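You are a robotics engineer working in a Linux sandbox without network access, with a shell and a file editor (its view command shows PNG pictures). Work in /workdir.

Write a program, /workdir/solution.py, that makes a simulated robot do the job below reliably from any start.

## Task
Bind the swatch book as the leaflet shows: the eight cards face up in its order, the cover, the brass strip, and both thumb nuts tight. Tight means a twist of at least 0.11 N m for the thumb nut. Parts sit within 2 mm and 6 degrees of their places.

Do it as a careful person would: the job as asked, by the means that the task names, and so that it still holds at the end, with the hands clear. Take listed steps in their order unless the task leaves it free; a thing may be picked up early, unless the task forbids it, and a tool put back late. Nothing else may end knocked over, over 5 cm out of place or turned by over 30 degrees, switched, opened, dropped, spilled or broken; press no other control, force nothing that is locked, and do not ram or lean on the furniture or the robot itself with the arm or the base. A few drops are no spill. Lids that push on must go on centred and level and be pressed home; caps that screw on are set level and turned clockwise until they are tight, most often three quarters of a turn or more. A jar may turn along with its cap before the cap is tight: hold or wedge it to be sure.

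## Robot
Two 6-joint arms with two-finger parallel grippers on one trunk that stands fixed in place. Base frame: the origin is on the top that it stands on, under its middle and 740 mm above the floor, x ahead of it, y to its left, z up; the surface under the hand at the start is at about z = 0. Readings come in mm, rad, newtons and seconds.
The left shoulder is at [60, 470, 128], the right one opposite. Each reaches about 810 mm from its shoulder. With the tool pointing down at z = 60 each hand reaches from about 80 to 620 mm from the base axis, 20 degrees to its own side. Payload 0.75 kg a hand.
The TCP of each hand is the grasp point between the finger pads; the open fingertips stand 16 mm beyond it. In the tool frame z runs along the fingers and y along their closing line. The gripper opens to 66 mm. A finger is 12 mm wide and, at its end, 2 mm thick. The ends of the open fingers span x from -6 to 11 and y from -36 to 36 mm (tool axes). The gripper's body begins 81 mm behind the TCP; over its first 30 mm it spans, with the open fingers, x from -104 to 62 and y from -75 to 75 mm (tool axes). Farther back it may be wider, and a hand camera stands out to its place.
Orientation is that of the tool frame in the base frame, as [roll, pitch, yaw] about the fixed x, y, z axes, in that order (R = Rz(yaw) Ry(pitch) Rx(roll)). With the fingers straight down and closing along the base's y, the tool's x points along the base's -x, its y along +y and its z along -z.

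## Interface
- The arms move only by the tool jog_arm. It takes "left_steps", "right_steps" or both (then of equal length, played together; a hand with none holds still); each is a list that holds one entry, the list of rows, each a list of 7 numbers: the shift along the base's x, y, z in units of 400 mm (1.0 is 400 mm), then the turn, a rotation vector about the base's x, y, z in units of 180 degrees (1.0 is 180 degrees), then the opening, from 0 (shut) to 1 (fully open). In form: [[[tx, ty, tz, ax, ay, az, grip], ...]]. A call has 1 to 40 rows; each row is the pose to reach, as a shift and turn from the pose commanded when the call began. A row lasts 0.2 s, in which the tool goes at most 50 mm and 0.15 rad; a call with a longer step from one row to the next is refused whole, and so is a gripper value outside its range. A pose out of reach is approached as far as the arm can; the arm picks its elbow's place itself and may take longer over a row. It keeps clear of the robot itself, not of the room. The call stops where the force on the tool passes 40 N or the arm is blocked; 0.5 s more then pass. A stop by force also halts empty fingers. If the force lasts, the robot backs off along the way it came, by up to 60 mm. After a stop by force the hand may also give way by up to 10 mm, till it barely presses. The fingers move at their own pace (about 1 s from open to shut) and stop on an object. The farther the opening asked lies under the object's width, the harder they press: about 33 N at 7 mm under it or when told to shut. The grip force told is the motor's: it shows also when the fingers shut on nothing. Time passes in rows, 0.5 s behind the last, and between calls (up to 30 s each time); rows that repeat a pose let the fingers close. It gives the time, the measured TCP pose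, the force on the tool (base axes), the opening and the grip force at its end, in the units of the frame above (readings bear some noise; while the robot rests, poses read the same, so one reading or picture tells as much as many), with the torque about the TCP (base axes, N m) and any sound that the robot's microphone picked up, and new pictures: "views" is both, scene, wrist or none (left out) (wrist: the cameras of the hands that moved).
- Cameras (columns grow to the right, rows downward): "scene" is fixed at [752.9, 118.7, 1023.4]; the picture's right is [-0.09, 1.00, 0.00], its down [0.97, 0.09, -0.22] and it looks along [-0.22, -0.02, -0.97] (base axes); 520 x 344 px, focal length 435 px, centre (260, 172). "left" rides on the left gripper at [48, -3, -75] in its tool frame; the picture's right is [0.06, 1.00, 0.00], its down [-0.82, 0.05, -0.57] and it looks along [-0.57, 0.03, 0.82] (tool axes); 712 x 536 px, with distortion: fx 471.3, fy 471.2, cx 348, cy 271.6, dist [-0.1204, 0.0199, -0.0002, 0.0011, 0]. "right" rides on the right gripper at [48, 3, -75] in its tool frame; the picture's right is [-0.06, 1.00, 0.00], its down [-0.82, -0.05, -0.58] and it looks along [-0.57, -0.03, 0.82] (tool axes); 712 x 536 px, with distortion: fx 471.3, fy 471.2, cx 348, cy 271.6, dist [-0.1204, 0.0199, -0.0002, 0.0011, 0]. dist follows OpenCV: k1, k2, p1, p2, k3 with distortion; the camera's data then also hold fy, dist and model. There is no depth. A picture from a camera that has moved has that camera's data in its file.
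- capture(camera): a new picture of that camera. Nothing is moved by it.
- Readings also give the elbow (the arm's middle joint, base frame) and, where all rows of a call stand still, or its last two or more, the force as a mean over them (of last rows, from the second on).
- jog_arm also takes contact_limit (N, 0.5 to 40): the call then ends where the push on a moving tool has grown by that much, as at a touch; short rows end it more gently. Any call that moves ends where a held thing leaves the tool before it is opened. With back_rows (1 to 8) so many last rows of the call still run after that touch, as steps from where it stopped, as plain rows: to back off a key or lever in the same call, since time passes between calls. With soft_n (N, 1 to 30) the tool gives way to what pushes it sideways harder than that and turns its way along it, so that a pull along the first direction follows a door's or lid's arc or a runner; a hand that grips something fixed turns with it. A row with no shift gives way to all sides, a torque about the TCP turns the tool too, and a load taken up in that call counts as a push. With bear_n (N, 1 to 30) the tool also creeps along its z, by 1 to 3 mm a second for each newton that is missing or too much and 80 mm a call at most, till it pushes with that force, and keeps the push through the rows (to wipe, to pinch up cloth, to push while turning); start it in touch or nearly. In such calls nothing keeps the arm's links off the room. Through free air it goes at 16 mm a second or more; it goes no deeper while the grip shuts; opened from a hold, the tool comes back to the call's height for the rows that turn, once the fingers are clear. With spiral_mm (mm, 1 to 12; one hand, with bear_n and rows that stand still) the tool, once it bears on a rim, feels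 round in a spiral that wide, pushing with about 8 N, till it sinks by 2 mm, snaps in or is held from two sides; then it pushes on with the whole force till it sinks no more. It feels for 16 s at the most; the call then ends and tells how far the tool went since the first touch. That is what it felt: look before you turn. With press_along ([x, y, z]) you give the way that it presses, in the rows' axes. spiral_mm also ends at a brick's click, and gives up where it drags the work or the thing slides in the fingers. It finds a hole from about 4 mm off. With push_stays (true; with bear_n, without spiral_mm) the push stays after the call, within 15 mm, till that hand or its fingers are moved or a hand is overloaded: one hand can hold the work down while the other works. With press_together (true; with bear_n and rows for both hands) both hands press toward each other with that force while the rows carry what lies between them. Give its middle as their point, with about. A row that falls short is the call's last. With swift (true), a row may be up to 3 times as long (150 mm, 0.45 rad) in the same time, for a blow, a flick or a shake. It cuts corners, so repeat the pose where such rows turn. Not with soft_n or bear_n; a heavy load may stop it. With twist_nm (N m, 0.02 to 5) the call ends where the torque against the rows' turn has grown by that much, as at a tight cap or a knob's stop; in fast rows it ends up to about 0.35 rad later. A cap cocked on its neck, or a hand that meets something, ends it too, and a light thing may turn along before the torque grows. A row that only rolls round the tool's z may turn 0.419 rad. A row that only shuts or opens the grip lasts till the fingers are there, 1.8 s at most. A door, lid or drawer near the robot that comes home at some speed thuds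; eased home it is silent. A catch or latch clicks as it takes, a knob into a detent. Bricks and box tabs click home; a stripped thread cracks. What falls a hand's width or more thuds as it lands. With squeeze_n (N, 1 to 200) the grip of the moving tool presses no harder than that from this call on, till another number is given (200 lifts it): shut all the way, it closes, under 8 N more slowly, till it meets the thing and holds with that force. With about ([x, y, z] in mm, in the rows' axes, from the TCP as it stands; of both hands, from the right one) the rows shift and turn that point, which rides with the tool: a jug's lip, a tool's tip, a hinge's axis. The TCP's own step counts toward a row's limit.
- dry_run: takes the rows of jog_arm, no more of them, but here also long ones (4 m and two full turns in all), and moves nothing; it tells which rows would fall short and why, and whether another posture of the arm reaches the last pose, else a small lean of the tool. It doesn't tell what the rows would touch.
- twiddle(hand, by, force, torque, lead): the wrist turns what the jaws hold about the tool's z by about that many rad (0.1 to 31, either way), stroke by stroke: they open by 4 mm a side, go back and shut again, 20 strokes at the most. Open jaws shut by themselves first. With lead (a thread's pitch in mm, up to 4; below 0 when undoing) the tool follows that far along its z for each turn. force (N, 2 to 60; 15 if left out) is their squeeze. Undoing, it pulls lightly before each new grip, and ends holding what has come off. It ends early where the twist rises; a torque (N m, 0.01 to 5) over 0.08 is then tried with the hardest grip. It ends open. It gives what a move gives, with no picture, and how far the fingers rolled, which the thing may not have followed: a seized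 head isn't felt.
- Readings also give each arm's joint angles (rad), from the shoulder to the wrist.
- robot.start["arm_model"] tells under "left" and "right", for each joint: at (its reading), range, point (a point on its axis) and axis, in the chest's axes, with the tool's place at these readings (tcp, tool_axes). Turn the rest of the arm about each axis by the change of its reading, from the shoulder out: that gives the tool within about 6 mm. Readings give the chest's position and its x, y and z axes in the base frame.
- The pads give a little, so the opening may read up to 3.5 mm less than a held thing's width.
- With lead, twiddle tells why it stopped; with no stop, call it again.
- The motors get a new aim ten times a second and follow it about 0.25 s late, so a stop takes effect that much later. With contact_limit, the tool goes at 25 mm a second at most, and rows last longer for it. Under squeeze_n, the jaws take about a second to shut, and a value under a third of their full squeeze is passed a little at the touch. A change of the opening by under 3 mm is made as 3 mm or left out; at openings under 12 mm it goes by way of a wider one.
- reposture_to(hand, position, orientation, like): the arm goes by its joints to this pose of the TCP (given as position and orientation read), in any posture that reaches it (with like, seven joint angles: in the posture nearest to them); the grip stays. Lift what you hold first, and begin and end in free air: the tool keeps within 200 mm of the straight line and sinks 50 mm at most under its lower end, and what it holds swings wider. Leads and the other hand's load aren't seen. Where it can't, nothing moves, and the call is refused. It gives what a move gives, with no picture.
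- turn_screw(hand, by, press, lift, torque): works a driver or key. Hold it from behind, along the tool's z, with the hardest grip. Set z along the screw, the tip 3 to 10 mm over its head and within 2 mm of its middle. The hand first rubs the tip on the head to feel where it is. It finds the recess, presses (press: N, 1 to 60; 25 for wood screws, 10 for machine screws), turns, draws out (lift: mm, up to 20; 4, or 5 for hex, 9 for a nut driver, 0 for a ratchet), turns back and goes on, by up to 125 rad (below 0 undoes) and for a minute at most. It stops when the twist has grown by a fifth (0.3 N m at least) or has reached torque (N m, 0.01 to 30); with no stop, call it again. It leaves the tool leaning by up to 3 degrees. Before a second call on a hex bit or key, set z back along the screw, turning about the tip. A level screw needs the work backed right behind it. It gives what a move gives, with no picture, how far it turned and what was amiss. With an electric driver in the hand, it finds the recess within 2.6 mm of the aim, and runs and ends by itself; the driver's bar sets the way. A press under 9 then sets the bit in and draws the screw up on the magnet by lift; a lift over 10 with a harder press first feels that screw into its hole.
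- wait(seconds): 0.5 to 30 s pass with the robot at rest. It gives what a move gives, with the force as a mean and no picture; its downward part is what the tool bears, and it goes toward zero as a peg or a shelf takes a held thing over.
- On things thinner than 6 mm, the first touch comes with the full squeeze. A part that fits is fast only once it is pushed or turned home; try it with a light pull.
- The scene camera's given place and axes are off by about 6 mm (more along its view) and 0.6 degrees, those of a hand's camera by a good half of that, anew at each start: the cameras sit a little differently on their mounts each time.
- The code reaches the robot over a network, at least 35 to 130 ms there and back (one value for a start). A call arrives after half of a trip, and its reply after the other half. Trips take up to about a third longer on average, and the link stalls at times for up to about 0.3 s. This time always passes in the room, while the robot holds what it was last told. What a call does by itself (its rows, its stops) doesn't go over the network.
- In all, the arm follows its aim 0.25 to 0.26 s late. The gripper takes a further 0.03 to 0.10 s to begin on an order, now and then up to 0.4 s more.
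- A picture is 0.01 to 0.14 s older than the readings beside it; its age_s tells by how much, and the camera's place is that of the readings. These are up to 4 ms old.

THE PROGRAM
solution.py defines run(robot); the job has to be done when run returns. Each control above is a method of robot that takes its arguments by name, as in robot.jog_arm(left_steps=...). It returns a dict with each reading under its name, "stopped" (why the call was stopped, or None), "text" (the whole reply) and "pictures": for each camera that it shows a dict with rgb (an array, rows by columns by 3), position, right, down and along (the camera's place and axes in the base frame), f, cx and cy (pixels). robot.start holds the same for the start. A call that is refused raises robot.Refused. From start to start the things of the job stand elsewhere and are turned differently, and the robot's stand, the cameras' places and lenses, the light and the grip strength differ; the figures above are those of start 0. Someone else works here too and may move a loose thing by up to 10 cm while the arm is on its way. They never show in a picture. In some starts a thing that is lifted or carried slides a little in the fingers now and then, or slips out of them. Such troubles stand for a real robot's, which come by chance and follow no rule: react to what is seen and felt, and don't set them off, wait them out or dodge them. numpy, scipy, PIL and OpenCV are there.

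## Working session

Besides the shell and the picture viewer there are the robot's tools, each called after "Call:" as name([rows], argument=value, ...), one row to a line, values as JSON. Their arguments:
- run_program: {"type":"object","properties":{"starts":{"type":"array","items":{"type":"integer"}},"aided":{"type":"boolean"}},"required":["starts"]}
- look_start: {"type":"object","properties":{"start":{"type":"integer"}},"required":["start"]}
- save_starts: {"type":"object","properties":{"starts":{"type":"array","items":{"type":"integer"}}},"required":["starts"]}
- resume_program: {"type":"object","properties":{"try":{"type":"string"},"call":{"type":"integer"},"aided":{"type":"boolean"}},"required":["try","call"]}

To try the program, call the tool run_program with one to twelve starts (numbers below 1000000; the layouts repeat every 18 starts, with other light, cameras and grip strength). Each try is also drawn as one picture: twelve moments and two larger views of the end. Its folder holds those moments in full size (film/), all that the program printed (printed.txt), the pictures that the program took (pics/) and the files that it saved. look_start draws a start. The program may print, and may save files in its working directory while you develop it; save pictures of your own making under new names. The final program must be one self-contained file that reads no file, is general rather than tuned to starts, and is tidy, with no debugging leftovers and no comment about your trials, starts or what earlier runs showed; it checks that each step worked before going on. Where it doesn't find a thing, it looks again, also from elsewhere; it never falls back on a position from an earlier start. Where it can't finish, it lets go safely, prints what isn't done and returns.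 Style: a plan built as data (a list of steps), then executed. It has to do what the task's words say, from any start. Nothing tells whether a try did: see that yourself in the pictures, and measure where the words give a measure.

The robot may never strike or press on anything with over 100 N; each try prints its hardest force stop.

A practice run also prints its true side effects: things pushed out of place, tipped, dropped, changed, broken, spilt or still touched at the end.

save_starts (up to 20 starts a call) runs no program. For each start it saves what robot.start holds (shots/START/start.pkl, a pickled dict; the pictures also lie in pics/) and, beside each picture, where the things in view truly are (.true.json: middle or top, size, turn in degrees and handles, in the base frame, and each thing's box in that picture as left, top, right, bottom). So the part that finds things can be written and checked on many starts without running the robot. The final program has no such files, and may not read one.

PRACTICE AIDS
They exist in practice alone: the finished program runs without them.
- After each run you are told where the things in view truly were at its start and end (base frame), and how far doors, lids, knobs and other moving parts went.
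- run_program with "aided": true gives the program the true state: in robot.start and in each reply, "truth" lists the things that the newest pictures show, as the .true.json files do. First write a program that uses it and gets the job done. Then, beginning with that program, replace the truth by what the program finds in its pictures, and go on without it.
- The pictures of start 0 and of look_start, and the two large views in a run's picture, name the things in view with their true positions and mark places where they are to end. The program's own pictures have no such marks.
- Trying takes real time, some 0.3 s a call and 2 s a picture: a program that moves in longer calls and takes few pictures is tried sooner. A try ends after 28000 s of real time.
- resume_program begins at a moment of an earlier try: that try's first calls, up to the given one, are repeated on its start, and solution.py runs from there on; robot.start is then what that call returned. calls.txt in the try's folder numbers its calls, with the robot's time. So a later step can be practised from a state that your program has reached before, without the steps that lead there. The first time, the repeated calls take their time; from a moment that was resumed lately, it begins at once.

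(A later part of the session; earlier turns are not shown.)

```bash
cd /workdir/dev; cat p9_skills.py
```

```text
# ---------------------------------------------------------------------------
# Handling
# ---------------------------------------------------------------------------

def approach(bench, part, seat):
    """Takes an open hand over a part. Gives the move to make with it from there."""
    for _ in bench.clues(part):
        for attempt in range(4):
            leg, expected = next_leg(bench, part, seat), part.pose
            if leg is None:
                break
            bench.travel(leg.arm, raised(part.pose @ leg.grasp, 45))
            leg.arm.set_opening(opening_for(part))
            if not bench.locate(leg.arm, part):
                part.missed.append(part.pose @ leg.grasp)
                break
            if alike(expected, part.pose, 4 + 4 * attempt, 6):
                return leg
    raise Setback(f"the {part.name} is not to be found where a hand can get at it")


def close_in(bench, arm, part, grasp):
    """Lowers the open fingers round a part. Tells whether it was there and nothing held them up."""
    for _ in range(3):
        expected = part.pose
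        arm.come_down(bench.hover(part, part.pose @ grasp, 16), 1.0)
        if not bench.locate(arm, part) or not alike(expected, part.pose, 20, 10):
            return False
        miss = gap(arm.pose, part.pose @ grasp)
        if norm(miss[3:5]) < 2.5 and norm(miss[:3]) < math.radians(2.5):
            break
    return arm.sink(part.pose @ grasp) < 4.5


def pick(bench, arm, part, grasp):
    """Grips a part and lifts it. Tells whether that worked; if not, the hand is open above it."""
    part.missed.append(part.pose @ grasp)
    if close_in(bench, arm, part, grasp):
        arm.set_opening(0, squeeze_n=12 if part.name in CARD_COLOURS else 20)
        if arm.holds(part):
            grip = inverse(arm.pose) @ part.pose
            arm.held, arm.grip = part, shift(y=-part.box(grip)[0][1, 3]) @ grip
            bench.lift(arm)
            bench.check_grip(arm)
            part.missed.clear()
            return True
        arm.set_opening(opening_for(part))
    arm.rise(40)
    return False


def poke(bench, part, leg):
    """Pushes a plate along, or presses it down, with the shut fingers."""
    arm, start, end = leg.arm, part.pose @ leg.grasp, leg.to @ leg.grasp
    part.missed.append(start)
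    arm.set_opening(0, squeeze_n=12)
    arm.come_down(bench.hover(part, start, 16), 1.0)
    if leg.kind == PRESS:
        arm.sink(end)
        part.pose = bench.back.pose @ plate_seat(bench, part)
    elif arm.sink(start) < 2:
        for share in (0.25, 0.5, 0.75, 1.0):
            arm.line(displaced(start, share * gap(start, end)), 3.0)
        part.pose = displaced(part.pose, 0.85 * gap(start, end))
    arm.rise(40, 40)
    arm.set_opening(opening_for(part))


def let_go(arm):
    part = arm.held
    arm.set_opening(opening_for(part))
    part.pose, arm.held = arm.pose @ arm.grip, None


def set_down(bench, arm, place):
    part = arm.held
    arm.come_down(bench.hover(part, place @ inverse(arm.grip), 10), 1.0)
    arm.sink(raised(place @ inverse(arm.grip), 1.0))
    let_go(arm)
    if toppled(part.pose) < 30:
        part.pose = part.resting(part.box()[0], bench.ground(part))
    arm.rise(40)


def fetch(bench, part, seat):
    """Gets a part into a hand that can take it to its seat. Gives that carry, or None if it is on the posts already."""
    for _ in range(8):
        leg = approach(bench, part, seat)
        if leg.kind in (PUSH, PRESS):
            poke(bench, part, leg)
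            if leg.kind == PRESS:
                return None
        elif pick(bench, leg.arm, part, leg.grasp):
            if leg.kind == TO_SEAT:
                return leg
            bench.travel(leg.arm, raised(leg.to @ inverse(leg.arm.grip), 35))
            bench.check_grip(leg.arm)
            set_down(bench, leg.arm, leg.to)
        bench.locate(leg.arm, part)
    raise Setback(f"the {part.name} does not come within reach")


def put_aside(bench, arm):
    part = arm.held
    bench.lift(arm)
    part.pose, grasp = arm.pose @ arm.grip, inverse(arm.grip)
    obstacles, balls = bench.obstacles(part), hand_balls(part.size[1], opening_for(part))
    _, place = min(((cost + strain(arm, end @ grasp, 35) + crowding(arm, end @ grasp, balls, obstacles, 30.0), end)
                    for ends in free_places(bench, part) for cost, end in ends), key=lambda option: option[0])
    bench.travel(arm, raised(place @ grasp, 35))
    set_down(bench, arm, place)


# ---------------------------------------------------------------------------
# Binding
# ---------------------------------------------------------------------------

SEATING = 0.08                  # N m: more than a nut takes while it runs free
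TWISTS = (0.14, 0.125, 0.112)   # N m: the proofs of tightness; the job asks for 0.11
FEED = PITCH / math.tau         # mm for each radian


def off_posts(bench, part, pose):
    """For a part at this pose: how far its holes are beside the posts at worst, and their greatest height over the back."""
    beside, height = bench.holes(part, pose)
    return float(beside.max()), float(height.max())


def thread(bench, arm, seat):
    """Lowers the held part over the posts' tips. Gives the hand's pose for any height of the part over the back."""
    part = arm.held
    seat = shift(z=part.size[2] - seat[2, 3]) @ seat

    def over(height):
        return bench.back.pose @ raised(seat, height) @ inverse(arm.grip)

    bench.travel(arm, over(POST_HEIGHT + 24))
    bench.check_grip(arm)
    for attempt in range(8):
        arm.come_down(over(POST_HEIGHT + 3.5), 0.35)
        bench.check_grip(arm)
        if off_posts(bench, part, arm.pose @ arm.grip)[0] < (0.55 if part.is_nut else 0.8) + 0.1 * attempt:
            arm.sink(over(POST_HEIGHT + 1))
            arm.sink(over(POST_HEIGHT - (4 if part.is_nut else 7)))
            bench.check_grip(arm)
            beside, height = off_posts(bench, part, arm.pose @ arm.grip)
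            if beside < 1.8 and height < POST_HEIGHT - 1.8:
                return over
        arm.rise(14)
    raise Setback(f"the {part.name} does not go onto the posts")


def plate_seat(bench, part):
    return shift(0, HOLE_Y * (part.name == "strip"), bench.stack_height + part.size[2])


def stack(bench, name):
    """Puts a plate on the posts, on top of those that are there."""
    part = bench.plates[name]
    leg = fetch(bench, part, plate_seat(bench, part))
    if leg:
        over = thread(bench, leg.arm, inverse(bench.back.pose) @ leg.to)
        tips = carry(inverse(leg.arm.grip), TIP_CORNERS)[:, 2].min() + part.size[2]
        leg.arm.sink(over(bench.stack_height + 1.5 + max(0.0, -tips)), insist=12.0)
        let_go(leg.arm)
        leg.arm.rise(60)


def is_stacked(bench, name):
    part, below = bench.plates[name], bench.stack_height
    seat = plate_seat(bench, part)
    if part.pose is not None and norm((part.pose - bench.back.pose @ seat)[:2, 3]) > 25:
        return False
    arm = watcher(bench, part, bench.back.pose @ seat)
    view = bench.look(arm)
    fit = bench.match(arm, view, part, bench.back.pose @ seat, spread((4, 1, 0.7), (0.8, 0.8, 3)), 24)
    if not fit.good:
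        return False
    bench.locate_posts(view, seat[2, 3])
    part.pose = fit.pose
    beside, height = off_posts(bench, part, part.pose)
    if beside < 2.2 and -2.5 < height - below < 6.5:
        part.pose, part.seat = bench.back.pose @ seat, seat
    return part.seat is not None


def nut_seat(index):
    return shift((-HOLE_X, HOLE_X)[index], HOLE_Y, THREAD_START + NUT_SIZE[2])


def start_nut(bench, index):
    """Sets a nut on its post."""
    leg = fetch(bench, bench.nuts[index], nut_seat(index))
    thread(bench, leg.arm, inverse(bench.back.pose) @ leg.to)
    let_go(leg.arm)
    leg.arm.rise(22)


def measure_nut(bench, arm, nut, yaw):
    """Sights a nut on its post from two sides. Gives how far it is beside the post, and how far above the strip."""
    crossing, pull = np.zeros((3, 3)), np.zeros(3)
    for angle in (math.degrees(STROKE), 0):
        bench.travel(arm, raised(round_nut(bench, nut, yaw - angle), 30))
        eye = bench.sight_nut(arm, nut)
        ray = nut.pose[:3, 3] - eye
        across = np.eye(3) - np.outer(ray, ray) / (ray @ ray)
        crossing, pull = crossing + across, pull + across @ eye
    nut.pose = frame(nut.pose[:3, :3], np.linalg.solve(crossing, pull))
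    beside, height = off_posts(bench, nut, nut.pose)
    return beside, height - bench.stack_height


def is_on_post(bench, index):
    nut = bench.nuts[index]
    elsewhere, nut.pose = nut.pose, bench.back.pose @ nut_seat(index)
    try:
        arm, yaw = best_stroke(bench, nut)
        beside, height = measure_nut(bench, arm, nut, yaw)
    except Setback:
        beside = height = math.inf
    if beside < 2.2 and -1.5 < height < 8:
        nut.seat = nut_seat(index)
    elif not 4 < height < 16:
        nut.pose = elsewhere
    return nut.seat is not None


def roll_freely(arm, angle, correction):
    if arm.roll(angle, correction):
        raise Setback(f"the {arm.hand} fingers caught on something")


def centre_on(arm, goal):
    """Brings the open fingers exactly to a pose, by rolling to and fro."""
    for attempt in range(6):
        miss = gap(arm.pose, goal) * (1, 1, 0, 1, 1, 1)
        if max(math.degrees(norm(miss[:2])), norm(miss[3:5]), abs(miss[5])) < 1.3 + 0.2 * attempt:
            return
        roll_freely(arm, 1.2, 0.85 * miss)
        roll_freely(arm, -1.2, np.zeros(6))
    raise Setback(f"the {arm.hand} hand does not come to rest over the nut")


def stroke(bench, arm, nut, yaw, angle, torque, pace):
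    """Grips a nut, turns it clockwise and goes back with open fingers. Tells whether the nut stood up to that torque."""
    press = 1.2 * min(angle, 1.0)
    bench.sight_nut(arm, nut)
    centre_on(arm, round_nut(bench, nut, yaw))
    arm.set_opening(0, squeeze_n=200)
    if not arm.holds(nut):
        raise Setback(f"the fingers did not close on the {nut.name}")
    start = arm.pose
    stopped = arm.roll(angle, np.r_[0, 0, 0, 0, 0, -FEED * angle - press], torque, pace)
    arm.set_opening(CLEAR_OF_NUT)
    turned = math.radians(heading(inverse(start) @ arm.pose @ turn("z", -90)) + 90)
    roll_freely(arm, -turned, np.r_[0, 0, 0, 0, 0, press + FEED * (angle - turned)])
    nut.pose = raised(nut.pose, -np.clip(off_posts(bench, nut, nut.pose)[1] - bench.stack_height, 0, FEED * max(turned, 0)))
    return stopped


def tighten(bench, index):
    """Runs a nut down till it meets the strip, and then tries it with more than the twist asked."""
    nut, twists = bench.nuts[index], list(TWISTS)
    arm, yaw = best_stroke(bench, nut)
    _, height = measure_nut(bench, arm, nut, yaw)
    arm.settle()
    arm.set_opening(CLEAR_OF_NUT)
    centre_on(arm, raised(round_nut(bench, nut, yaw), 11))
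    for _ in range(math.ceil(max(height, 0) / (FEED * STROKE)) + 8):
        near = off_posts(bench, nut, nut.pose)[1] - bench.stack_height < 1.5
        if stroke(bench, arm, nut, yaw, STROKE, SEATING if near else TWISTS[0], 0.1 if near else 0.3):
            nut.tight = stroke(bench, arm, nut, yaw, 0.5, twists.pop(0), 0.05)
            if nut.tight or not twists:
                break
        else:
            twists = list(TWISTS)
    arm.rise(22)


def is_tight(bench, index):
    nut = bench.nuts[index]
    if nut.tight:
        arm, yaw = best_stroke(bench, nut)
        nut.tight = measure_nut(bench, arm, nut, yaw)[1] < 1.8
    return nut.tight
```

```bash
cd /workdir/dev; cat p3_model.py p6_survey.py
```

```text
# ---------------------------------------------------------------------------
# The kit. The board's frame lies on the table under its middle, x across it
# from the jig to the rails. A part's frame lies in the middle of its upper
# face; on a plate x runs along it and y toward its holes.
# ---------------------------------------------------------------------------

MAT, WOOD, TABLE, WHITE, DARK = (79, 99, 104), (180, 152, 115), (143, 116, 93), (240, 242, 248), (25, 30, 32)
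BROWN, BRASS, SHINY_BRASS = (116, 94, 83), (139, 117, 47), (190, 160, 65)
RUBBER, DULL = (45, 47, 55), (75, 80, 60)
CARD_COLOURS = {"black": (56, 63, 73), "purple": (118, 79, 207), "blue": (68, 106, 242), "green": (55, 164, 100),
                "yellow": (252, 233, 70), "orange": (249, 153, 72), "red": (214, 72, 76), "pink": (250, 153, 214)}
LEAFLET_ORDER = ["black", "purple", "blue", "green", "yellow", "orange", "red", "pink", "cover", "strip"]

MAT_HALF, MAT_Z, REST_Z = (150.86, 315.9), 9.4, 17.0
BOARD_HALF = (155.0, 320.0)
JIG = shift(-75, 0, REST_Z) @ turn("z", 90)
CARD_RESTS = [shift(x, side * y, REST_Z) for x in (-80, 80) for side in (-1, 1) for y in (188, 275)]
HOLE_X, HOLE_Y, POST_HEIGHT, THREAD_START, PITCH = 40.0, 18.0, 38.4, 32.6, 0.8
NUT_SIZE, NUT_MIDDLE = (20.0, 20.0, 13.0), shift(z=-4.5)
NUT_DRUMS = [(9.85, 0.0, -9.0), (6.0, -9.0, -13.0)]     # head and collar: radius, top, bottom
LEAFLET_SIZE, LEAFLET_SLOPE = (297.0, 420.0), 63.2
LABEL, SWATCH, TITLE = ((-58.2, 58.2), (-21.2, 5.2)), ((22.2, 53.3), (-16.9, 0.75)), ((-40.2, 40.2), (-20.2, 2.1))


def board_model():
    """The edges that are fixed to the board, and the boxes that stand on it."""
    wood = contrast_of(WOOD, MAT)
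    edges = rectangle((-MAT_HALF[0], MAT_HALF[0]), (-MAT_HALF[1], MAT_HALF[1]), MAT_Z - 0.3, -wood, piece=10.0)
    for x in np.arange(-138.78, 148, 20):
        edges += path([(x, -312, MAT_Z), (x, 312, MAT_Z)], kind=LINE, piece=12.0)
    for y in np.arange(-303.84, 313, 20):
        edges += path([(-147, y, MAT_Z), (147, y, MAT_Z)], kind=LINE, piece=12.0)
    boxes = []
    for side in (-1, 1):
        for end in (-1, 1):
            corner = [(29.5, 45.1), (38.9, 45.1), (38.9, 77.0), (8.2, 77.0), (8.2, 67.5)]
            corner = [(JIG[0, 3] + side * x, end * y, 14.8) for x, y in corner][::side * end]
            edges += path(corner, wood, kind=BLOCK, piece=4.0, margin=1.5)
            boxes.append((shift(JIG[0, 3] + side * 34, end * 61, 12), (5, 16, 3)))
            boxes.append((shift(JIG[0, 3] + side * 23.5, end * 72, 12), (15.5, 5, 3)))
        edges += rectangle((3.5, 124.7), (side * 21.1, side * 28.9), REST_Z, wood, kind=BLOCK, piece=5.0, margin=1.5)
        boxes.append((shift(64, side * 25, 13), (61, 4, 4)))
        for rest in CARD_RESTS:
            edges += rectangle((side * 26, side * 34), (-20, 20), 0, wood, kind=BLOCK, piece=5.0, margin=1.5).at(rest)
            boxes.append((rest @ shift(side * 30, 0, -4), (4, 20, 4)))
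    return edges, boxes


def post_edges(eye, above):
    """The outlines of the back's two posts from a height upward, as they look from a point of the back's frame."""
    pieces = []
    for x in (-HOLE_X, HOLE_X):
        sight = np.array([x, HOLE_Y, POST_HEIGHT]) - eye
        away, slant = math.atan2(sight[1], sight[0]), norm(sight[:2]) / abs(sight[2])
        for side in (-1, 1):
            out = np.array([math.cos(away + side * math.pi / 2), math.sin(away + side * math.pi / 2), 0])
            for z in np.arange(POST_HEIGHT - 4, above + 1, -max(2.0, 1 / max(slant, 0.01))):
                pieces.append(((x, HOLE_Y, z) + out * (2.5 if z > POST_HEIGHT - 11.5 else 2.2), (0, 0, 0.9), out))
        for angle in np.radians(np.arange(-80, 81, 20)):
            out = np.array([math.cos(away + angle), math.sin(away + angle), 0])
            radius, z = (1.3, POST_HEIGHT) if 3 * slant * math.cos(angle) > 1.2 else (2.5, POST_HEIGHT - 3)
            pieces.append(((x, HOLE_Y, z) + out * radius, np.cross((0, 0, 0.3), out), out))
    count = len(pieces)
    return Edges(*map(np.array, zip(*pieces)), np.tile(contrast_of(BRASS, MAT), (count, 1)), np.full(count, RIM), np.zeros(count))


@dataclass(eq=False)
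class Part:
    name: str
    size: tuple
    colour: tuple
    edges: Edges
    pose: np.ndarray = None     # on the board, where it was last seen
    seat: np.ndarray = None     # on the back, once it has been put there
    missed: list = field(default_factory=list)      # poses of a hand that did not get it
    tight: bool = False

    @property
    def is_nut(self):
        return self.size == NUT_SIZE

    def box(self, pose=None):
        pose = self.pose if pose is None else pose
        if self.is_nut and toppled(pose) > 10:
            return shift(*(pose @ NUT_MIDDLE)[:3, 3]), np.full(3, 10.0)
        return pose @ shift(z=-self.size[2] / 2), np.array(self.size) / 2

    def underside(self, step=15.0):
        """The points on which it may come to rest."""
        if self.is_nut:
            return np.array([(radius * math.cos(angle), radius * math.sin(angle), z) for radius, *ends in NUT_DRUMS
                             for z in ends for angle in np.arange(12) * math.pi / 6])
        sides = [np.linspace(1.5 - size / 2, size / 2 - 1.5, 1 + math.ceil(size / step)) for size in self.size[:2]]
        return np.array(list(itertools.product(*sides, [-self.size[2]])))

    def resting(self, place, boxes):
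        """The pose in which it lies lowest on the boxes, face up, at about this place."""
        level = shift(*place[:2, 3])
        if self.is_nut:
            return raised(level, heights(carry(level, grid(4, 4, 4).reshape(-1, 3)), boxes).max() + self.size[2])
        level, points = level @ turn("z", heading(place)), self.underside(4.0)
        plane = linprog((0, 0, 1), -np.column_stack([points[:, :2], np.ones(len(points))]),
                        -heights(carry(level, points), boxes), bounds=[(-1, 1), (-1, 1), (None, None)]).x
        pitch, roll = np.degrees(np.arctan(plane[:2]))
        return raised(level, plane[2]) @ turn("x", roll) @ turn("y", -pitch) @ shift(z=self.size[2])

    def tipped(self, ground, toward, by):
        """The pose of a nut that rests on a point of the ground, tipped toward a heading by so many degrees."""
        way = turn("z", toward) @ turn("y", by) @ inverse(NUT_MIDDLE)
        return shift(*ground) @ raised(way, -carry(way, self.underside())[:, 2].min())


def plate(name):
    colour = CARD_COLOURS.get(name, BRASS if name == "strip" else BROWN)
    size = {"back": (134, 58, 8.0), "cover": (130, 54, 4.0), "strip": (130, 16, 4.0)}.get(name, (130, 54, 2.4))
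    edges = rectangle((-size[0] / 2, size[0] / 2), (-size[1] / 2, size[1] / 2), 0, contrast_of(colour, MAT),
                      kind=RIM, depth=size[2], piece=5.0)
    printed = contrast_of(WHITE, colour)
    if name == "cover":
        edges += rectangle(*TITLE, 0, printed, piece=4.0)
    if name in CARD_COLOURS:
        edges += rectangle(*LABEL, 0, printed, piece=4.0) + rectangle(*SWATCH, 0, -printed, piece=4.0, margin=3.0)
    if name not in ("black", "back"):
        for x in (-HOLE_X, HOLE_X):
            edges += circle(x, 0 if name == "strip" else HOLE_Y, 0, 3.2, contrast_of(DARK, colour), kind=HOLE)
    return Part(name, size, colour, edges)


def nut_hole(kind):
    return circle(0, 0, 0, 2.85, contrast_of((40, 30, 15), BRASS), count=16, kind=kind)


def nut_rim(z, radius, count=32):
    return circle(0, 0, z, radius, contrast_of(SHINY_BRASS, DULL), count=count, kind=RIM)


def thumb_nut(name):
    return Part(name, NUT_SIZE, BRASS, nut_rim(0, 9.27) + nut_hole(RIM))


def nut_outline(eye):
    """All edges of a nut that are seen from a point of its own frame."""
    sight = eye / norm(eye)
    edges = nut_rim(0, 9.27) + nut_rim(-9, 9.4) + nut_rim(-13, 5.7, 20)
    if abs(sight[2]) > 0.25:
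        edges += nut_hole(STEP).at(shift(z=-NUT_SIZE[2] * (sight[2] < 0)))
    if abs(sight[2]) < 0.9:
        for side, (radius, *ends) in itertools.product((-1, 1), NUT_DRUMS):
            out = np.cross(sight, (0, 0, side)) / norm(sight[:2])
            edges += path([out * radius + (0, 0, z) for z in ends], contrast_of(SHINY_BRASS, DULL), kind=RIM, piece=2.0,
                          up=np.cross(out, (0, 0, -1)))
    rays = edges.point[:, None] + np.arange(0.5, 20, 0.5)[:, None] * sight
    radii, z = np.linalg.norm(rays[..., :2], axis=-1), rays[..., 2]
    return edges[~np.any([(radii < radius - 0.3) & (z < top) & (z > bottom) for radius, top, bottom in NUT_DRUMS], (0, 2))]


# ---------------------------------------------------------------------------
# The hand, in the tool's frame
# ---------------------------------------------------------------------------

FULL_OPENING = 66.0
TIP_CORNERS = np.array([(7.2, 0, 16.25), (-1.9, 0, 16.25)])
MOUNTS = {"left": twist(np.r_[np.radians([-28.072, -26.445, 83.608]), 47.986, -2.845, -74.185]),
          "right": twist(np.r_[np.radians([-26.834, -28.531, 90.198]), 48.028, 2.871, -74.510])}


def on_finger(points, side, width):
    """Points given outward from a pad, on the finger of that side."""
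    return (np.asarray(points, float) + (0, width / 2, 0)) * (1, side, 1)


def finger_edges(width):
    lines = [(TIP_CORNERS, (0.12, 0.88), 6, (0, -1, 0)),
             ([TIP_CORNERS[1], (-20.17, 5.09, -33.6)], (0.03, 1.05), 24, (0, -1, 0)),
             ([(8.07, 1.81, 16.25), (15.95, 19.52, -23.6)], (0.03, 0.8), 16, (1, 0, 0))]
    pieces = []
    for side in (-1, 1):
        for ends, (first, last), count, out in lines:
            start, end = on_finger(ends, side, width)
            places = np.linspace(first, last, 2 * count + 1)[1::2]
            rows = [(end - start) * (last - first) / count * 0.45, np.multiply(out, (1, side, 1)),
                    contrast_of(RUBBER, (100, 110, 115))]
            pieces.append(Edges(start + np.outer(places, end - start), *(np.tile(row, (count, 1)) for row in rows),
                                np.full(count, RIM), np.zeros(count)))
    return sum(pieces[1:], pieces[0])


def finger_mask(view, mount, width):
    hull = [(8, 0, 16.5), (-2, 0, 16.5), (-22, 5, -36), (-22, 40, -50), (16, 19.5, -23.6), (20, 60, -40), (8.5, 2, 16.5)]
    mask = np.zeros_like(view.blocked)
    for side in (-1, 1):
        pixels = view.project(carry(inverse(mount), on_finger(hull, side, width)))
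        cv2.fillConvexPoly(mask, cv2.convexHull(pixels.astype(np.int32)), 1)
    return cv2.dilate(mask, np.ones((7, 7), np.uint8))


def hand_balls(*widths):
    """Balls that cover the hand with its fingers at these openings."""
    finger = np.array([(x, y, 16.25 - 50 * up, 0.5 + 5 * up) for up in (0, 0.1, 0.25, 0.5, 0.8, 1.1, 1.5)
                       for x in np.linspace(-1.9 - 18 * up, 7.2 + 10 * up, 3) for y in (5 * up, 1.8 + 22 * up)])
    fingers = [np.column_stack([on_finger(finger[:, :3], side, width), finger[:, 3]]) for side in (-1, 1) for width in widths]
    rail = [(x, y, -86, 20) for x in (-12, 12) for y in np.linspace(-60, 60, 7)]
    block = [(x, y, z, 27) for x, z in ((-95, -112), (-75, -122)) for y in (-12, 12)]
    return np.vstack(fingers + rail + block + [(52, 0, -83, 18), (35, 0, -85, 12), (-12, 0, -115, 38), (-10, 0, -155, 42)])


def finger_balls(*widths):
    balls = hand_balls(*widths)
    return balls[balls[:, 2] > -60]


def as_balls(points, radius=0.0):
    return np.column_stack([points, np.full(len(points), radius)])


def balls_at(pose, balls):
    return np.column_stack([carry(pose, balls[:, :3]), balls[:, 3]])


# ---------------------------------------------------------------------------
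# Finding things in the scene camera's picture
# ---------------------------------------------------------------------------

PALETTE = [MAT, WOOD, TABLE, WHITE, BROWN, *CARD_COLOURS.values()]
SURROUNDINGS = (260, 440)


def inside(points, xs, ys):
    return (points[..., 0] > xs[0]) & (points[..., 0] < xs[1]) & (points[..., 1] > ys[0]) & (points[..., 1] < ys[1])


def yellowness(colours):
    return np.log(colours + 10) @ (0.5, 0.5, -1.0)


def best_place(points, maps, masks_of, angles):
    """Slides and turns masks over maps of these points. Gives the best product of the maps' scores, and its pose."""
    step, best = points[1, 0, 0] - points[0, 0, 0], (-np.inf, None)
    for angle in angles:
        scores = 1.0
        for image, masks in zip(maps, masks_of(turn("z", -angle), step)):
            kernel = sum(weight * mask / mask.sum() for weight, mask in masks)
            scores = scores * cv2.filter2D(image.astype(np.float32), -1, kernel, borderType=cv2.BORDER_CONSTANT).clip(0)
        top = np.unravel_index(np.argmax(scores), scores.shape)
        if scores[top] > best[0]:
            best = float(scores[top]), shift(*points[top]) @ turn("z", angle)
    return best


def find_board(view):
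    """The board's pose in the base frame, or None. Leaves the camera's pose in the board's frame."""
    def masks_of(back, step):
        local = carry(back, grid(440, 440, step))
        mat = within(local, MAT_HALF)
        return [[(1.0, mat), (-0.5, within(local, np.add(MAT_HALF, (20, 90))) & ~mat)]]

    points = grid(450, 750, 6, MAT_Z) + (450, 0, 0)
    colours = np.log(view.colours(view.pixels(points)) + 10)
    _, place = best_place(points, [ramp(colours[..., 1] - colours[..., 0], -0.05, 0.2)], masks_of, range(-45, 46, 3))
    edges, boxes = board_model()
    edges = edges[edges.kind != LINE] + plate("back").edges.at(JIG)
    guesses = [inverse(view.pose) @ place @ shift(z=-MAT_Z) @ turn("z", flip) for flip in (0, 180)]
    fit = max((fit_edges(view, edges, guess, guess, spread((0.5, 0.5, 2), (8, 8, 10)), boxes, 16) for guess in guesses),
              key=lambda fit: fit.found)
    if fit.share < 0.4:
        return None
    board, view.pose = view.pose @ fit.pose, inverse(fit.pose)
    return shift(*board[:2, 3]) @ turn("z", heading(board))


def light_on_mat(view):
    """How much brighter than usual the picture shows the mat, colour by colour."""
    pixels = view.pixels(grid(*MAT_HALF, 8, MAT_Z))
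    colours = view.colours(pixels)[view.shows(pixels)]
    logs = np.log(colours + 10) - np.log(np.add(MAT, 10))
    like = (np.ptp(logs, axis=1) < 0.2) & (np.abs(logs.mean(1)) < 0.55)
    return np.median(colours[like], 0) / MAT if like.sum() > 8 else np.ones(3)


def likeness(colours, light):
    """For each colour of the palette, how much these colours look like it rather than like the others."""
    seen = np.log(colours[..., None, :] / light + 10)
    known = np.log(np.minimum(PALETTE, 255 / light) + 10)
    lighter = seen.mean(-1) - known.mean(-1)
    seen, known = seen - seen.mean(-1, keepdims=True), known - known.mean(-1, keepdims=True)
    strength = np.clip(np.sum(seen * known, -1) / (np.sum(known ** 2, -1) + 1e-6), 0.75, 1.3)
    odds = np.exp(-np.sum((seen - strength[..., None] * known) ** 2, -1) / 0.008 - lighter ** 2 / 0.08)
    return dict(zip(PALETTE, np.moveaxis(odds / (odds.sum(-1, keepdims=True) + 1e-7), -1, 0)))


def find_plate(view, part):
    """The pose of a plate that lies face up, supposing it as high as on its rests, or None."""
    half = np.array(part.size) / 2

    def masks_of(back, step):
        local = carry(back, grid(84, 84, step))
        face, ring = within(local, half), within(local, half, 9) & ~within(local, half)
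        if part.name == "strip":
            return [[(1.0, face), (-1.0, ring)]]
        label = inside(local, *TITLE) if part.name == "cover" else inside(local, *LABEL) & ~inside(local, *SWATCH)
        return [[(1.0, face & ~label), (-0.3, ring)], [(1.0, label), (-0.5, face & ~label), (-0.5, ring)]]

    def maps(points):
        pixels = view.pixels(points)
        colours, free = view.colours(pixels), view.shows(pixels, 0)
        if part.name == "strip":
            return [ramp(yellowness(colours / light), 0.45, 0.75) * free]
        paleness = ramp((colours / light).min(-1), min(part.colour), min(WHITE))
        return [likeness(colours, light)[part.colour] * free, ramp(paleness, 0.15, 0.7)]

    light, z = light_on_mat(view), REST_Z + part.size[2]
    points = grid(*SURROUNDINGS, 5, z)
    _, place = best_place(points, maps(points), masks_of, range(0, 360, 10))
    points = grid(90, 90, 2) + place[:3, 3]
    score, place = best_place(points, maps(points), masks_of, heading(place) + np.arange(-8, 9, 2))
    return place if score > 0.15 else None


def find_nuts(view):
    """Places of small brass things, supposing them on the mat, the likeliest first."""
    step = 1.5
    points = grid(*SURROUNDINGS, step, MAT_Z + 9)
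    pixels = view.pixels(points)
    colours = np.where(view.shows(pixels, 0)[..., None], view.colours(pixels) / light_on_mat(view), BROWN)
    yellow = cv2.GaussianBlur(yellowness(colours), (0, 0), 4 / step)
    around = [np.roll(yellow, np.rint(19 / step * np.array([math.cos(angle), math.sin(angle)])).astype(int), (0, 1))
              for angle in np.arange(12) * math.pi / 6]
    scores = (yellow - np.percentile(around, 80, axis=0)) * (yellow > yellowness(np.array(WOOD)))
    scores[~within(points, SURROUNDINGS, -20)] = 0
    places = []
    while scores.max() > 0.15 and len(places) < 6:
        top = points[np.unravel_index(np.argmax(scores), scores.shape)]
        places.append(shift(*top))
        scores[np.linalg.norm(points - top, axis=-1) < 18] = 0
    return places


def shows_brass(view, point):
    pixels = view.project(carry(inverse(view.pose), point) + grid(6, 6, 2))
    return np.percentile(yellowness(view.colours(pixels) / light_on_mat(view)), 60) > 0.62


def find_leaflet(view):
    """The pose of the middle of the leaflet's lower edge, with y along that edge and x down the sheet, or None."""
    across, up, side = np.arange(-200, 201, 20.0), np.arange(-120, -10, 10.0), LEAFLET_SIZE[1] / 2
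    paper = [(-8, y, 0) for y in across] + [(x, way * (side - 5), 0) for x in up for way in (-1, 1)]
    beside = [(8, y, 0) for y in across] + [(x, way * (side + 8), 0) for x in up for way in (-1, 1)]
    colours = np.log(view.rgb + 10)
    cool = colours[..., 2] - colours[..., 0]
    cool = ramp(cool, *np.percentile(cool, (15, 85))).astype(np.float32)
    offsets, best = grid(90, 300, 4).reshape(-1, 1, 3) + (-220, 0, 0), (0.2, None)
    for yaw in range(-15, 16, 3):
        slope = turn("z", yaw) @ turn("y", LEAFLET_SLOPE)
        pixels = view.pixels(carry(slope, paper + beside) + offsets).astype(np.float32)
        seen = cv2.remap(cool, pixels[..., 0], pixels[..., 1], cv2.INTER_LINEAR, borderMode=cv2.BORDER_REPLICATE)
        scores = np.mean(seen[:, :len(paper)] - seen[:, len(paper):], 1)
        if scores.max() > best[0]:
            best = scores.max(), shift(*offsets[np.argmax(scores), 0]) @ slope
    return best[1]


def block_out(view, boxes):
    """Marks the parts of the picture that boxes take up, with a small margin."""
    signs = np.array(list(itertools.product((-1, 1), repeat=3)))
    for pose, half in boxes:
        corners = carry(inverse(view.pose) @ pose, signs * np.add(half, (3.5, 3.5, 0)))
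        if corners[:, 2].min() > 20:
            cv2.fillConvexPoly(view.blocked, cv2.convexHull(view.project(corners).astype(np.int32)), 1)
```

```bash
cd /workdir/dev; cat p2_vision.py
```

```text
# ---------------------------------------------------------------------------
# Pictures, and fitting edge models to them
# ---------------------------------------------------------------------------

class View:
    """One picture with its lens and its camera's pose."""

    def __init__(self, picture):
        self.rgb = cv2.GaussianBlur(np.asarray(picture["rgb"], np.float32), (0, 0), 0.6)
        self.size = np.array(self.rgb.shape[1::-1])
        self.focal = np.array([picture["f"], picture.get("fy", picture["f"])], float)
        self.centre = np.array([picture["cx"], picture["cy"]], float) - 0.5
        self.distortion = np.asarray(picture.get("dist", np.zeros(5)), float)
        self.pose = framed([picture["right"], picture["down"], picture["along"]], picture["position"])
        self.blocked = np.zeros(self.rgb.shape[:2], np.uint8)

    def project(self, points):
        """Pixels of points given in the camera's frame."""
        depth = np.maximum(points[..., 2], 1.0)
        x, y = np.clip(points[..., 0] / depth, -3, 3), np.clip(points[..., 1] / depth, -3, 3)
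        k1, k2, p1, p2, k3 = self.distortion
        r2 = x * x + y * y
        radial = 1 + r2 * (k1 + r2 * (k2 + r2 * k3))
        u = x * radial + 2 * p1 * x * y + p2 * (r2 + 2 * x * x)
        v = y * radial + p1 * (r2 + 2 * y * y) + 2 * p2 * x * y
        return np.stack([u, v], -1) * self.focal + self.centre

    def pixels(self, points):
        """Pixels of points given in the frame that the camera's pose is given in."""
        return self.project(carry(inverse(self.pose), points))

    def colours(self, pixels):
        flat = pixels.reshape(len(pixels), -1, 2).astype(np.float32)
        found = cv2.remap(self.rgb, flat[..., 0], flat[..., 1], cv2.INTER_LINEAR, borderMode=cv2.BORDER_REPLICATE)
        return found.reshape(*pixels.shape[:-1], 3)

    def shows(self, pixels, border=5):
        inside = np.all((pixels >= border) & (pixels <= self.size - 1 - border), -1)
        index = np.clip(np.rint(pixels), 0, self.size - 1).astype(int)
        return inside & (self.blocked[index[..., 1], index[..., 0]] == 0)


@dataclass
class Edges:
    """Short pieces of edge: where they are, and what colour step is expected across them."""
    point: np.ndarray
    half: np.ndarray        # half of the piece, along the edge
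    out: np.ndarray         # across the edge, from the inner colour to the outer
    contrast: np.ndarray    # log of inner over outer colour
    kind: np.ndarray
    depth: np.ndarray       # height of the side face under the edge

    def __add__(self, other):
        return Edges(*(np.concatenate(pair) for pair in zip(vars(self).values(), vars(other).values())))

    def __getitem__(self, chosen):
        return Edges(*(column[chosen] for column in vars(self).values()))

    def __len__(self):
        return len(self.point)

    def at(self, pose):
        axes = pose[:3, :3].T
        return Edges(carry(pose, self.point), self.half @ axes, self.out @ axes, self.contrast, self.kind, self.depth)


# A step between known colours; a rim that shows against anything; a thin bright line;
# the rim of a block, of use only where its side is hidden; the rim of a hole.
STEP, RIM, LINE, BLOCK, HOLE = range(5)


def contrast_of(inner, outer):
    return np.log(np.asarray(inner, float) + 10) - np.log(np.asarray(outer, float) + 10)


def path(corners, contrast=(0, 0, 0), kind=STEP, depth=0.0, piece=6.0, margin=1.0, up=(0, 0, 1)):
    """Edges along a polyline that has the inner colour on its left, seen from above."""
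    corners = np.asarray(corners, float)
    points, halves, outs = [], [], []
    for start, end in zip(corners, corners[1:]):
        length = norm(end - start)
        along = (end - start) / length
        count = max(1, round((length - 2 * margin) / piece))
        size = (length - 2 * margin) / count
        points += [start + along * (margin + size * (i + 0.5)) for i in range(count)]
        halves += [along * size * 0.45] * count
        outs += [np.cross(along, up)] * count
    count = len(points)
    return Edges(np.array(points), np.array(halves), np.array(outs), np.tile(np.asarray(contrast, float), (count, 1)),
                 np.full(count, kind), np.full(count, float(depth)))


def rectangle(xs, ys, z, contrast, **style):
    (x0, x1), (y0, y1) = sorted(xs), sorted(ys)
    return path([(x0, y0, z), (x1, y0, z), (x1, y1, z), (x0, y1, z), (x0, y0, z)], contrast, **style)


def circle(x, y, z, radius, contrast, count=12, **style):
    angles = np.linspace(0, 2 * math.pi, count + 1)
    reach = radius / math.cos(math.pi / count) ** 0.67
    corners = np.column_stack([x + reach * np.cos(angles), y + reach * np.sin(angles), np.full(count + 1, z)])
    return path(corners, contrast, piece=99.0, margin=0.0, **style)


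def behind_boxes(points, eye, boxes):
    """Which points are hidden from the eye by boxes, each given as (pose of its middle, half sizes)."""
    hidden = np.zeros(len(points), bool)
    for pose, half in boxes:
        back = inverse(pose)
        start = carry(back, eye)
        ray = carry(back, points) - start
        ray[np.abs(ray) < 1e-9] = 1e-9
        first, second = (-np.asarray(half) - start) / ray, (np.asarray(half) - start) / ray
        enter, leave = np.minimum(first, second).max(1), np.maximum(first, second).min(1)
        hidden |= (enter < leave) & (leave > 0) & ((1 - enter) * np.linalg.norm(ray, axis=1) > 1.5)
    return hidden


def visible_edges(view, edges, pose, boxes):
    """The pieces that the camera sees when the model has this pose in the camera's frame."""
    eye = inverse(pose)[:3, 3]
    facing = np.sum(edges.out * (eye - edges.point), 1) > 0
    edges = edges[~(facing & (edges.kind == BLOCK)) & ~(~facing & (edges.kind == HOLE))]
    facing = np.sum(edges.out * (eye - edges.point), 1) > 0
    edges.point = edges.point - np.outer(edges.depth * facing, (0, 0, 1))
    sight = edges.point - eye
    plane = np.cross(sight, edges.half)
    across = np.abs(np.sum(plane * edges.out, 1)) / np.linalg.norm(plane, axis=1) / np.linalg.norm(sight, axis=1)
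    seen = (edges.kind != LINE) | (across * view.focal[0] > 1.2)
    for end in (edges.point - edges.half, edges.point + edges.half):
        local = carry(pose, end)
        seen &= (local[:, 2] > 15) & view.shows(view.project(local))
        seen &= ~behind_boxes(end, eye, boxes)
    return edges[seen]


def edge_evidence(view, edges, pose, reach):
    """Searches across each piece. Gives its pixel, its normal, and per pixel of offset a score and a fine offset."""
    pixel = view.project(carry(pose, edges.point))
    along = view.project(carry(pose, edges.point + edges.half)) - pixel
    normal = np.column_stack([along[:, 1], -along[:, 0]])
    normal /= np.maximum(np.linalg.norm(normal, axis=1, keepdims=True), 1e-9)
    outward = view.project(carry(pose, edges.point + edges.out)) - pixel
    normal *= np.where(np.sum(normal * outward, 1) < 0, -1, 1)[:, None]

    pad = 6
    offsets = np.arange(-reach - pad, reach + pad + 1)
    across = pixel[:, None] + offsets[None, :, None] * normal[:, None]
    profile = view.colours(across[:, :, None] + np.linspace(-1, 1, 7)[:, None] * along[:, None, None]).mean(2)

    def near(by):
        return profile[:, pad - 1 + by:profile.shape[1] - pad + 1 + by]

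    inner, outer = (near(-2) + near(-3)) / 2, (near(2) + near(3)) / 2
    step = np.log(inner + 10) - np.log(outer + 10)
    step -= 0.4 * step.mean(2, keepdims=True)
    wanted = edges.contrast - 0.4 * edges.contrast.mean(1, keepdims=True)
    size, wanted_size = np.linalg.norm(step, axis=2), np.linalg.norm(wanted, axis=1)[:, None]
    likeness = np.sum(step * wanted[:, None], 2) / np.maximum(size * wanted_size, 1e-6)
    score = ramp(likeness, 0.45, 0.8) * ramp(size, 0.05, np.clip(0.3 * wanted_size, 0.12, 0.3))
    score = np.where((edges.kind == RIM)[:, None], np.maximum(score, 0.5 * ramp(size, 0.08, 0.3)), score)
    strength = np.linalg.norm(near(-1) - near(1), axis=2)

    lines = edges.kind == LINE
    if lines.any():
        left, right = (near(-4) + near(-5))[lines] / 2, (near(4) + near(5))[lines] / 2
        level = (left + right).mean(2) / 2 + 10
        ridge = ((near(-1) + 2 * near(0) + near(1))[lines].mean(2) / 4 + 10) / level - 1
        even = np.abs(left - right).max(2) / level
        teal = np.log((left + right)[..., 1] + 20) - np.log((left + right)[..., 0] + 20)
        score[lines] = (0.6 * ramp(ridge - even / 3, 0.008, 0.028) * ramp(ridge, 0.25, 0.15)
                        * ramp(even, 0.16, 0.08) * ramp(teal, 0.05, 0.11))
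        strength[lines] = ridge

    before, middle, after = strength[:, :-2], strength[:, 1:-1], strength[:, 2:]
    peak = (middle > before) & (middle >= after)
    fine = np.clip(0.5 * (before - after) / np.minimum(before - 2 * middle + after, -1e-9), -0.5, 0.5)
    score = score[:, 1:-1] * peak * view.shows(across[:, pad:-pad], 3)
    return pixel, normal, score, offsets[pad:-pad] + fine


def sensitivity(view, points, normal, pose, pivot):
    """Pixels that each piece moves across itself per unit of turn and shift in the pivot's frame."""
    local = carry(inverse(pivot) @ pose, points)
    base = view.project(carry(pivot, local))
    units = [1e-4] * 3 + [1e-2] * 3
    moved = [view.project(carry(pivot @ twist(np.eye(6)[i] * units[i]), local)) for i in range(6)]
    return np.column_stack([np.sum((moved[i] - base) * normal, 1) / units[i] for i in range(6)])


def best_step(score, slopes, sigma, reach, offset):
    """The small motion that lays most pieces on edges: a random search that narrows."""
    chance = np.random.default_rng(1)
    rows = np.arange(len(score))[None] * (score.shape[1] + 2)
    pixels = np.sqrt(np.mean((slopes * sigma) ** 2, 0))
    blur = max(2.0, reach / 9)
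    steps = chance.normal(size=(4000, 6)) * sigma * chance.uniform(0.2, 1.3, (4000, 1))
    while True:
        kernel = np.exp(-0.5 * (np.arange(-round(2.5 * blur), round(2.5 * blur) + 1) / blur) ** 2)
        wide = cv2.filter2D(score.astype(np.float32), -1, kernel[None].astype(np.float32), borderType=cv2.BORDER_CONSTANT)
        wide = np.minimum(wide, score.max(1, keepdims=True))
        wide = np.pad(wide - wide.mean(1, keepdims=True), ((0, 0), (1, 1))).astype(np.float32).ravel()
        index = np.clip(np.rint(steps @ slopes.T) + reach + 1, 0, 2 * reach + 2).astype(np.int32)
        merit = wide[index + rows].sum(1) - 0.3 * np.sum(((steps + offset) / sigma) ** 2, 1)
        best = steps[np.argsort(-merit)[:60]]
        if blur < 1.6:
            return best[0]
        scatter = np.minimum(0.5 * sigma, 0.7 * blur / np.maximum(pixels, 1e-9) * sigma)
        information = slopes.T @ slopes / len(slopes) / (0.6 * blur) ** 2 + np.diag(1 / (0.4 * sigma) ** 2)
        loose = chance.normal(size=(720, 6)) @ inverse(np.linalg.cholesky(information))
        tight = chance.normal(size=(720, 6)) * scatter
        steps = np.concatenate([best, np.tile(best, (12, 1)) + loose, np.tile(best, (12, 1)) + tight])
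        blur *= 0.75


@dataclass
class Fit:
    pose: np.ndarray        # of the model, in the camera's frame
    covariance: np.ndarray  # of turn and shift in the pivot's frame
    found: float            # pieces that lie on an edge
    share: float            # their share of the pieces in view
    merit: float = -math.inf    # for comparing fits: clear edges count for it, missing ones against it
    edges: Edges = None
    weight: np.ndarray = None

    @property
    def good(self):
        return self.share > 0.65 and self.found >= 14


def fit_edges(view, edges, guess, pivot, sigma, boxes=(), reach=40):
    """Lays a model on the picture. The guess is off by about sigma, in the pivot's frame (both in the camera's)."""
    pose, covariance = guess, np.diag(sigma ** 2)
    searches = [size for size in (reach, reach // 2) if size > 8]
    for size in searches + [6, 4, 3, 3]:
        seen = visible_edges(view, edges, pose, boxes)
        if len(seen) < 6:
            return Fit(guess, np.diag(sigma ** 2), 0.0, 0.0)
        _, normal, score, offsets = edge_evidence(view, seen, pose, size)
        slopes = sensitivity(view, seen.point, normal, pose, pivot)
        moved = untwist(inverse(pivot) @ pose @ inverse(guess) @ pivot)
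        if size in searches:
            step = best_step(score, slopes, sigma, size, moved)
        else:
            choice = np.argmax(score * np.exp(-0.5 * (offsets / (0.6 * size)) ** 2), 1)
            rows = np.arange(len(seen))
            miss, trust = offsets[rows, choice], score[rows, choice]
            step = np.zeros(6)
            for limit in (1.2 * size, 0.8 * size, 0.6 * size):
                weight = trust * np.clip(1 - ((miss - slopes @ step) / limit) ** 2, 0, 1) ** 2
                covariance = inverse((slopes.T * weight) @ slopes + np.diag(1 / sigma ** 2))
                step = covariance @ ((slopes.T * weight) @ miss - moved / sigma ** 2)
        pose = pivot @ twist(step) @ inverse(pivot) @ pose
    found = float(np.sum(weight > 0.15))
    return Fit(pose, covariance, found, found / len(seen), weight.sum() - 0.3 * len(seen), seen, weight)
```

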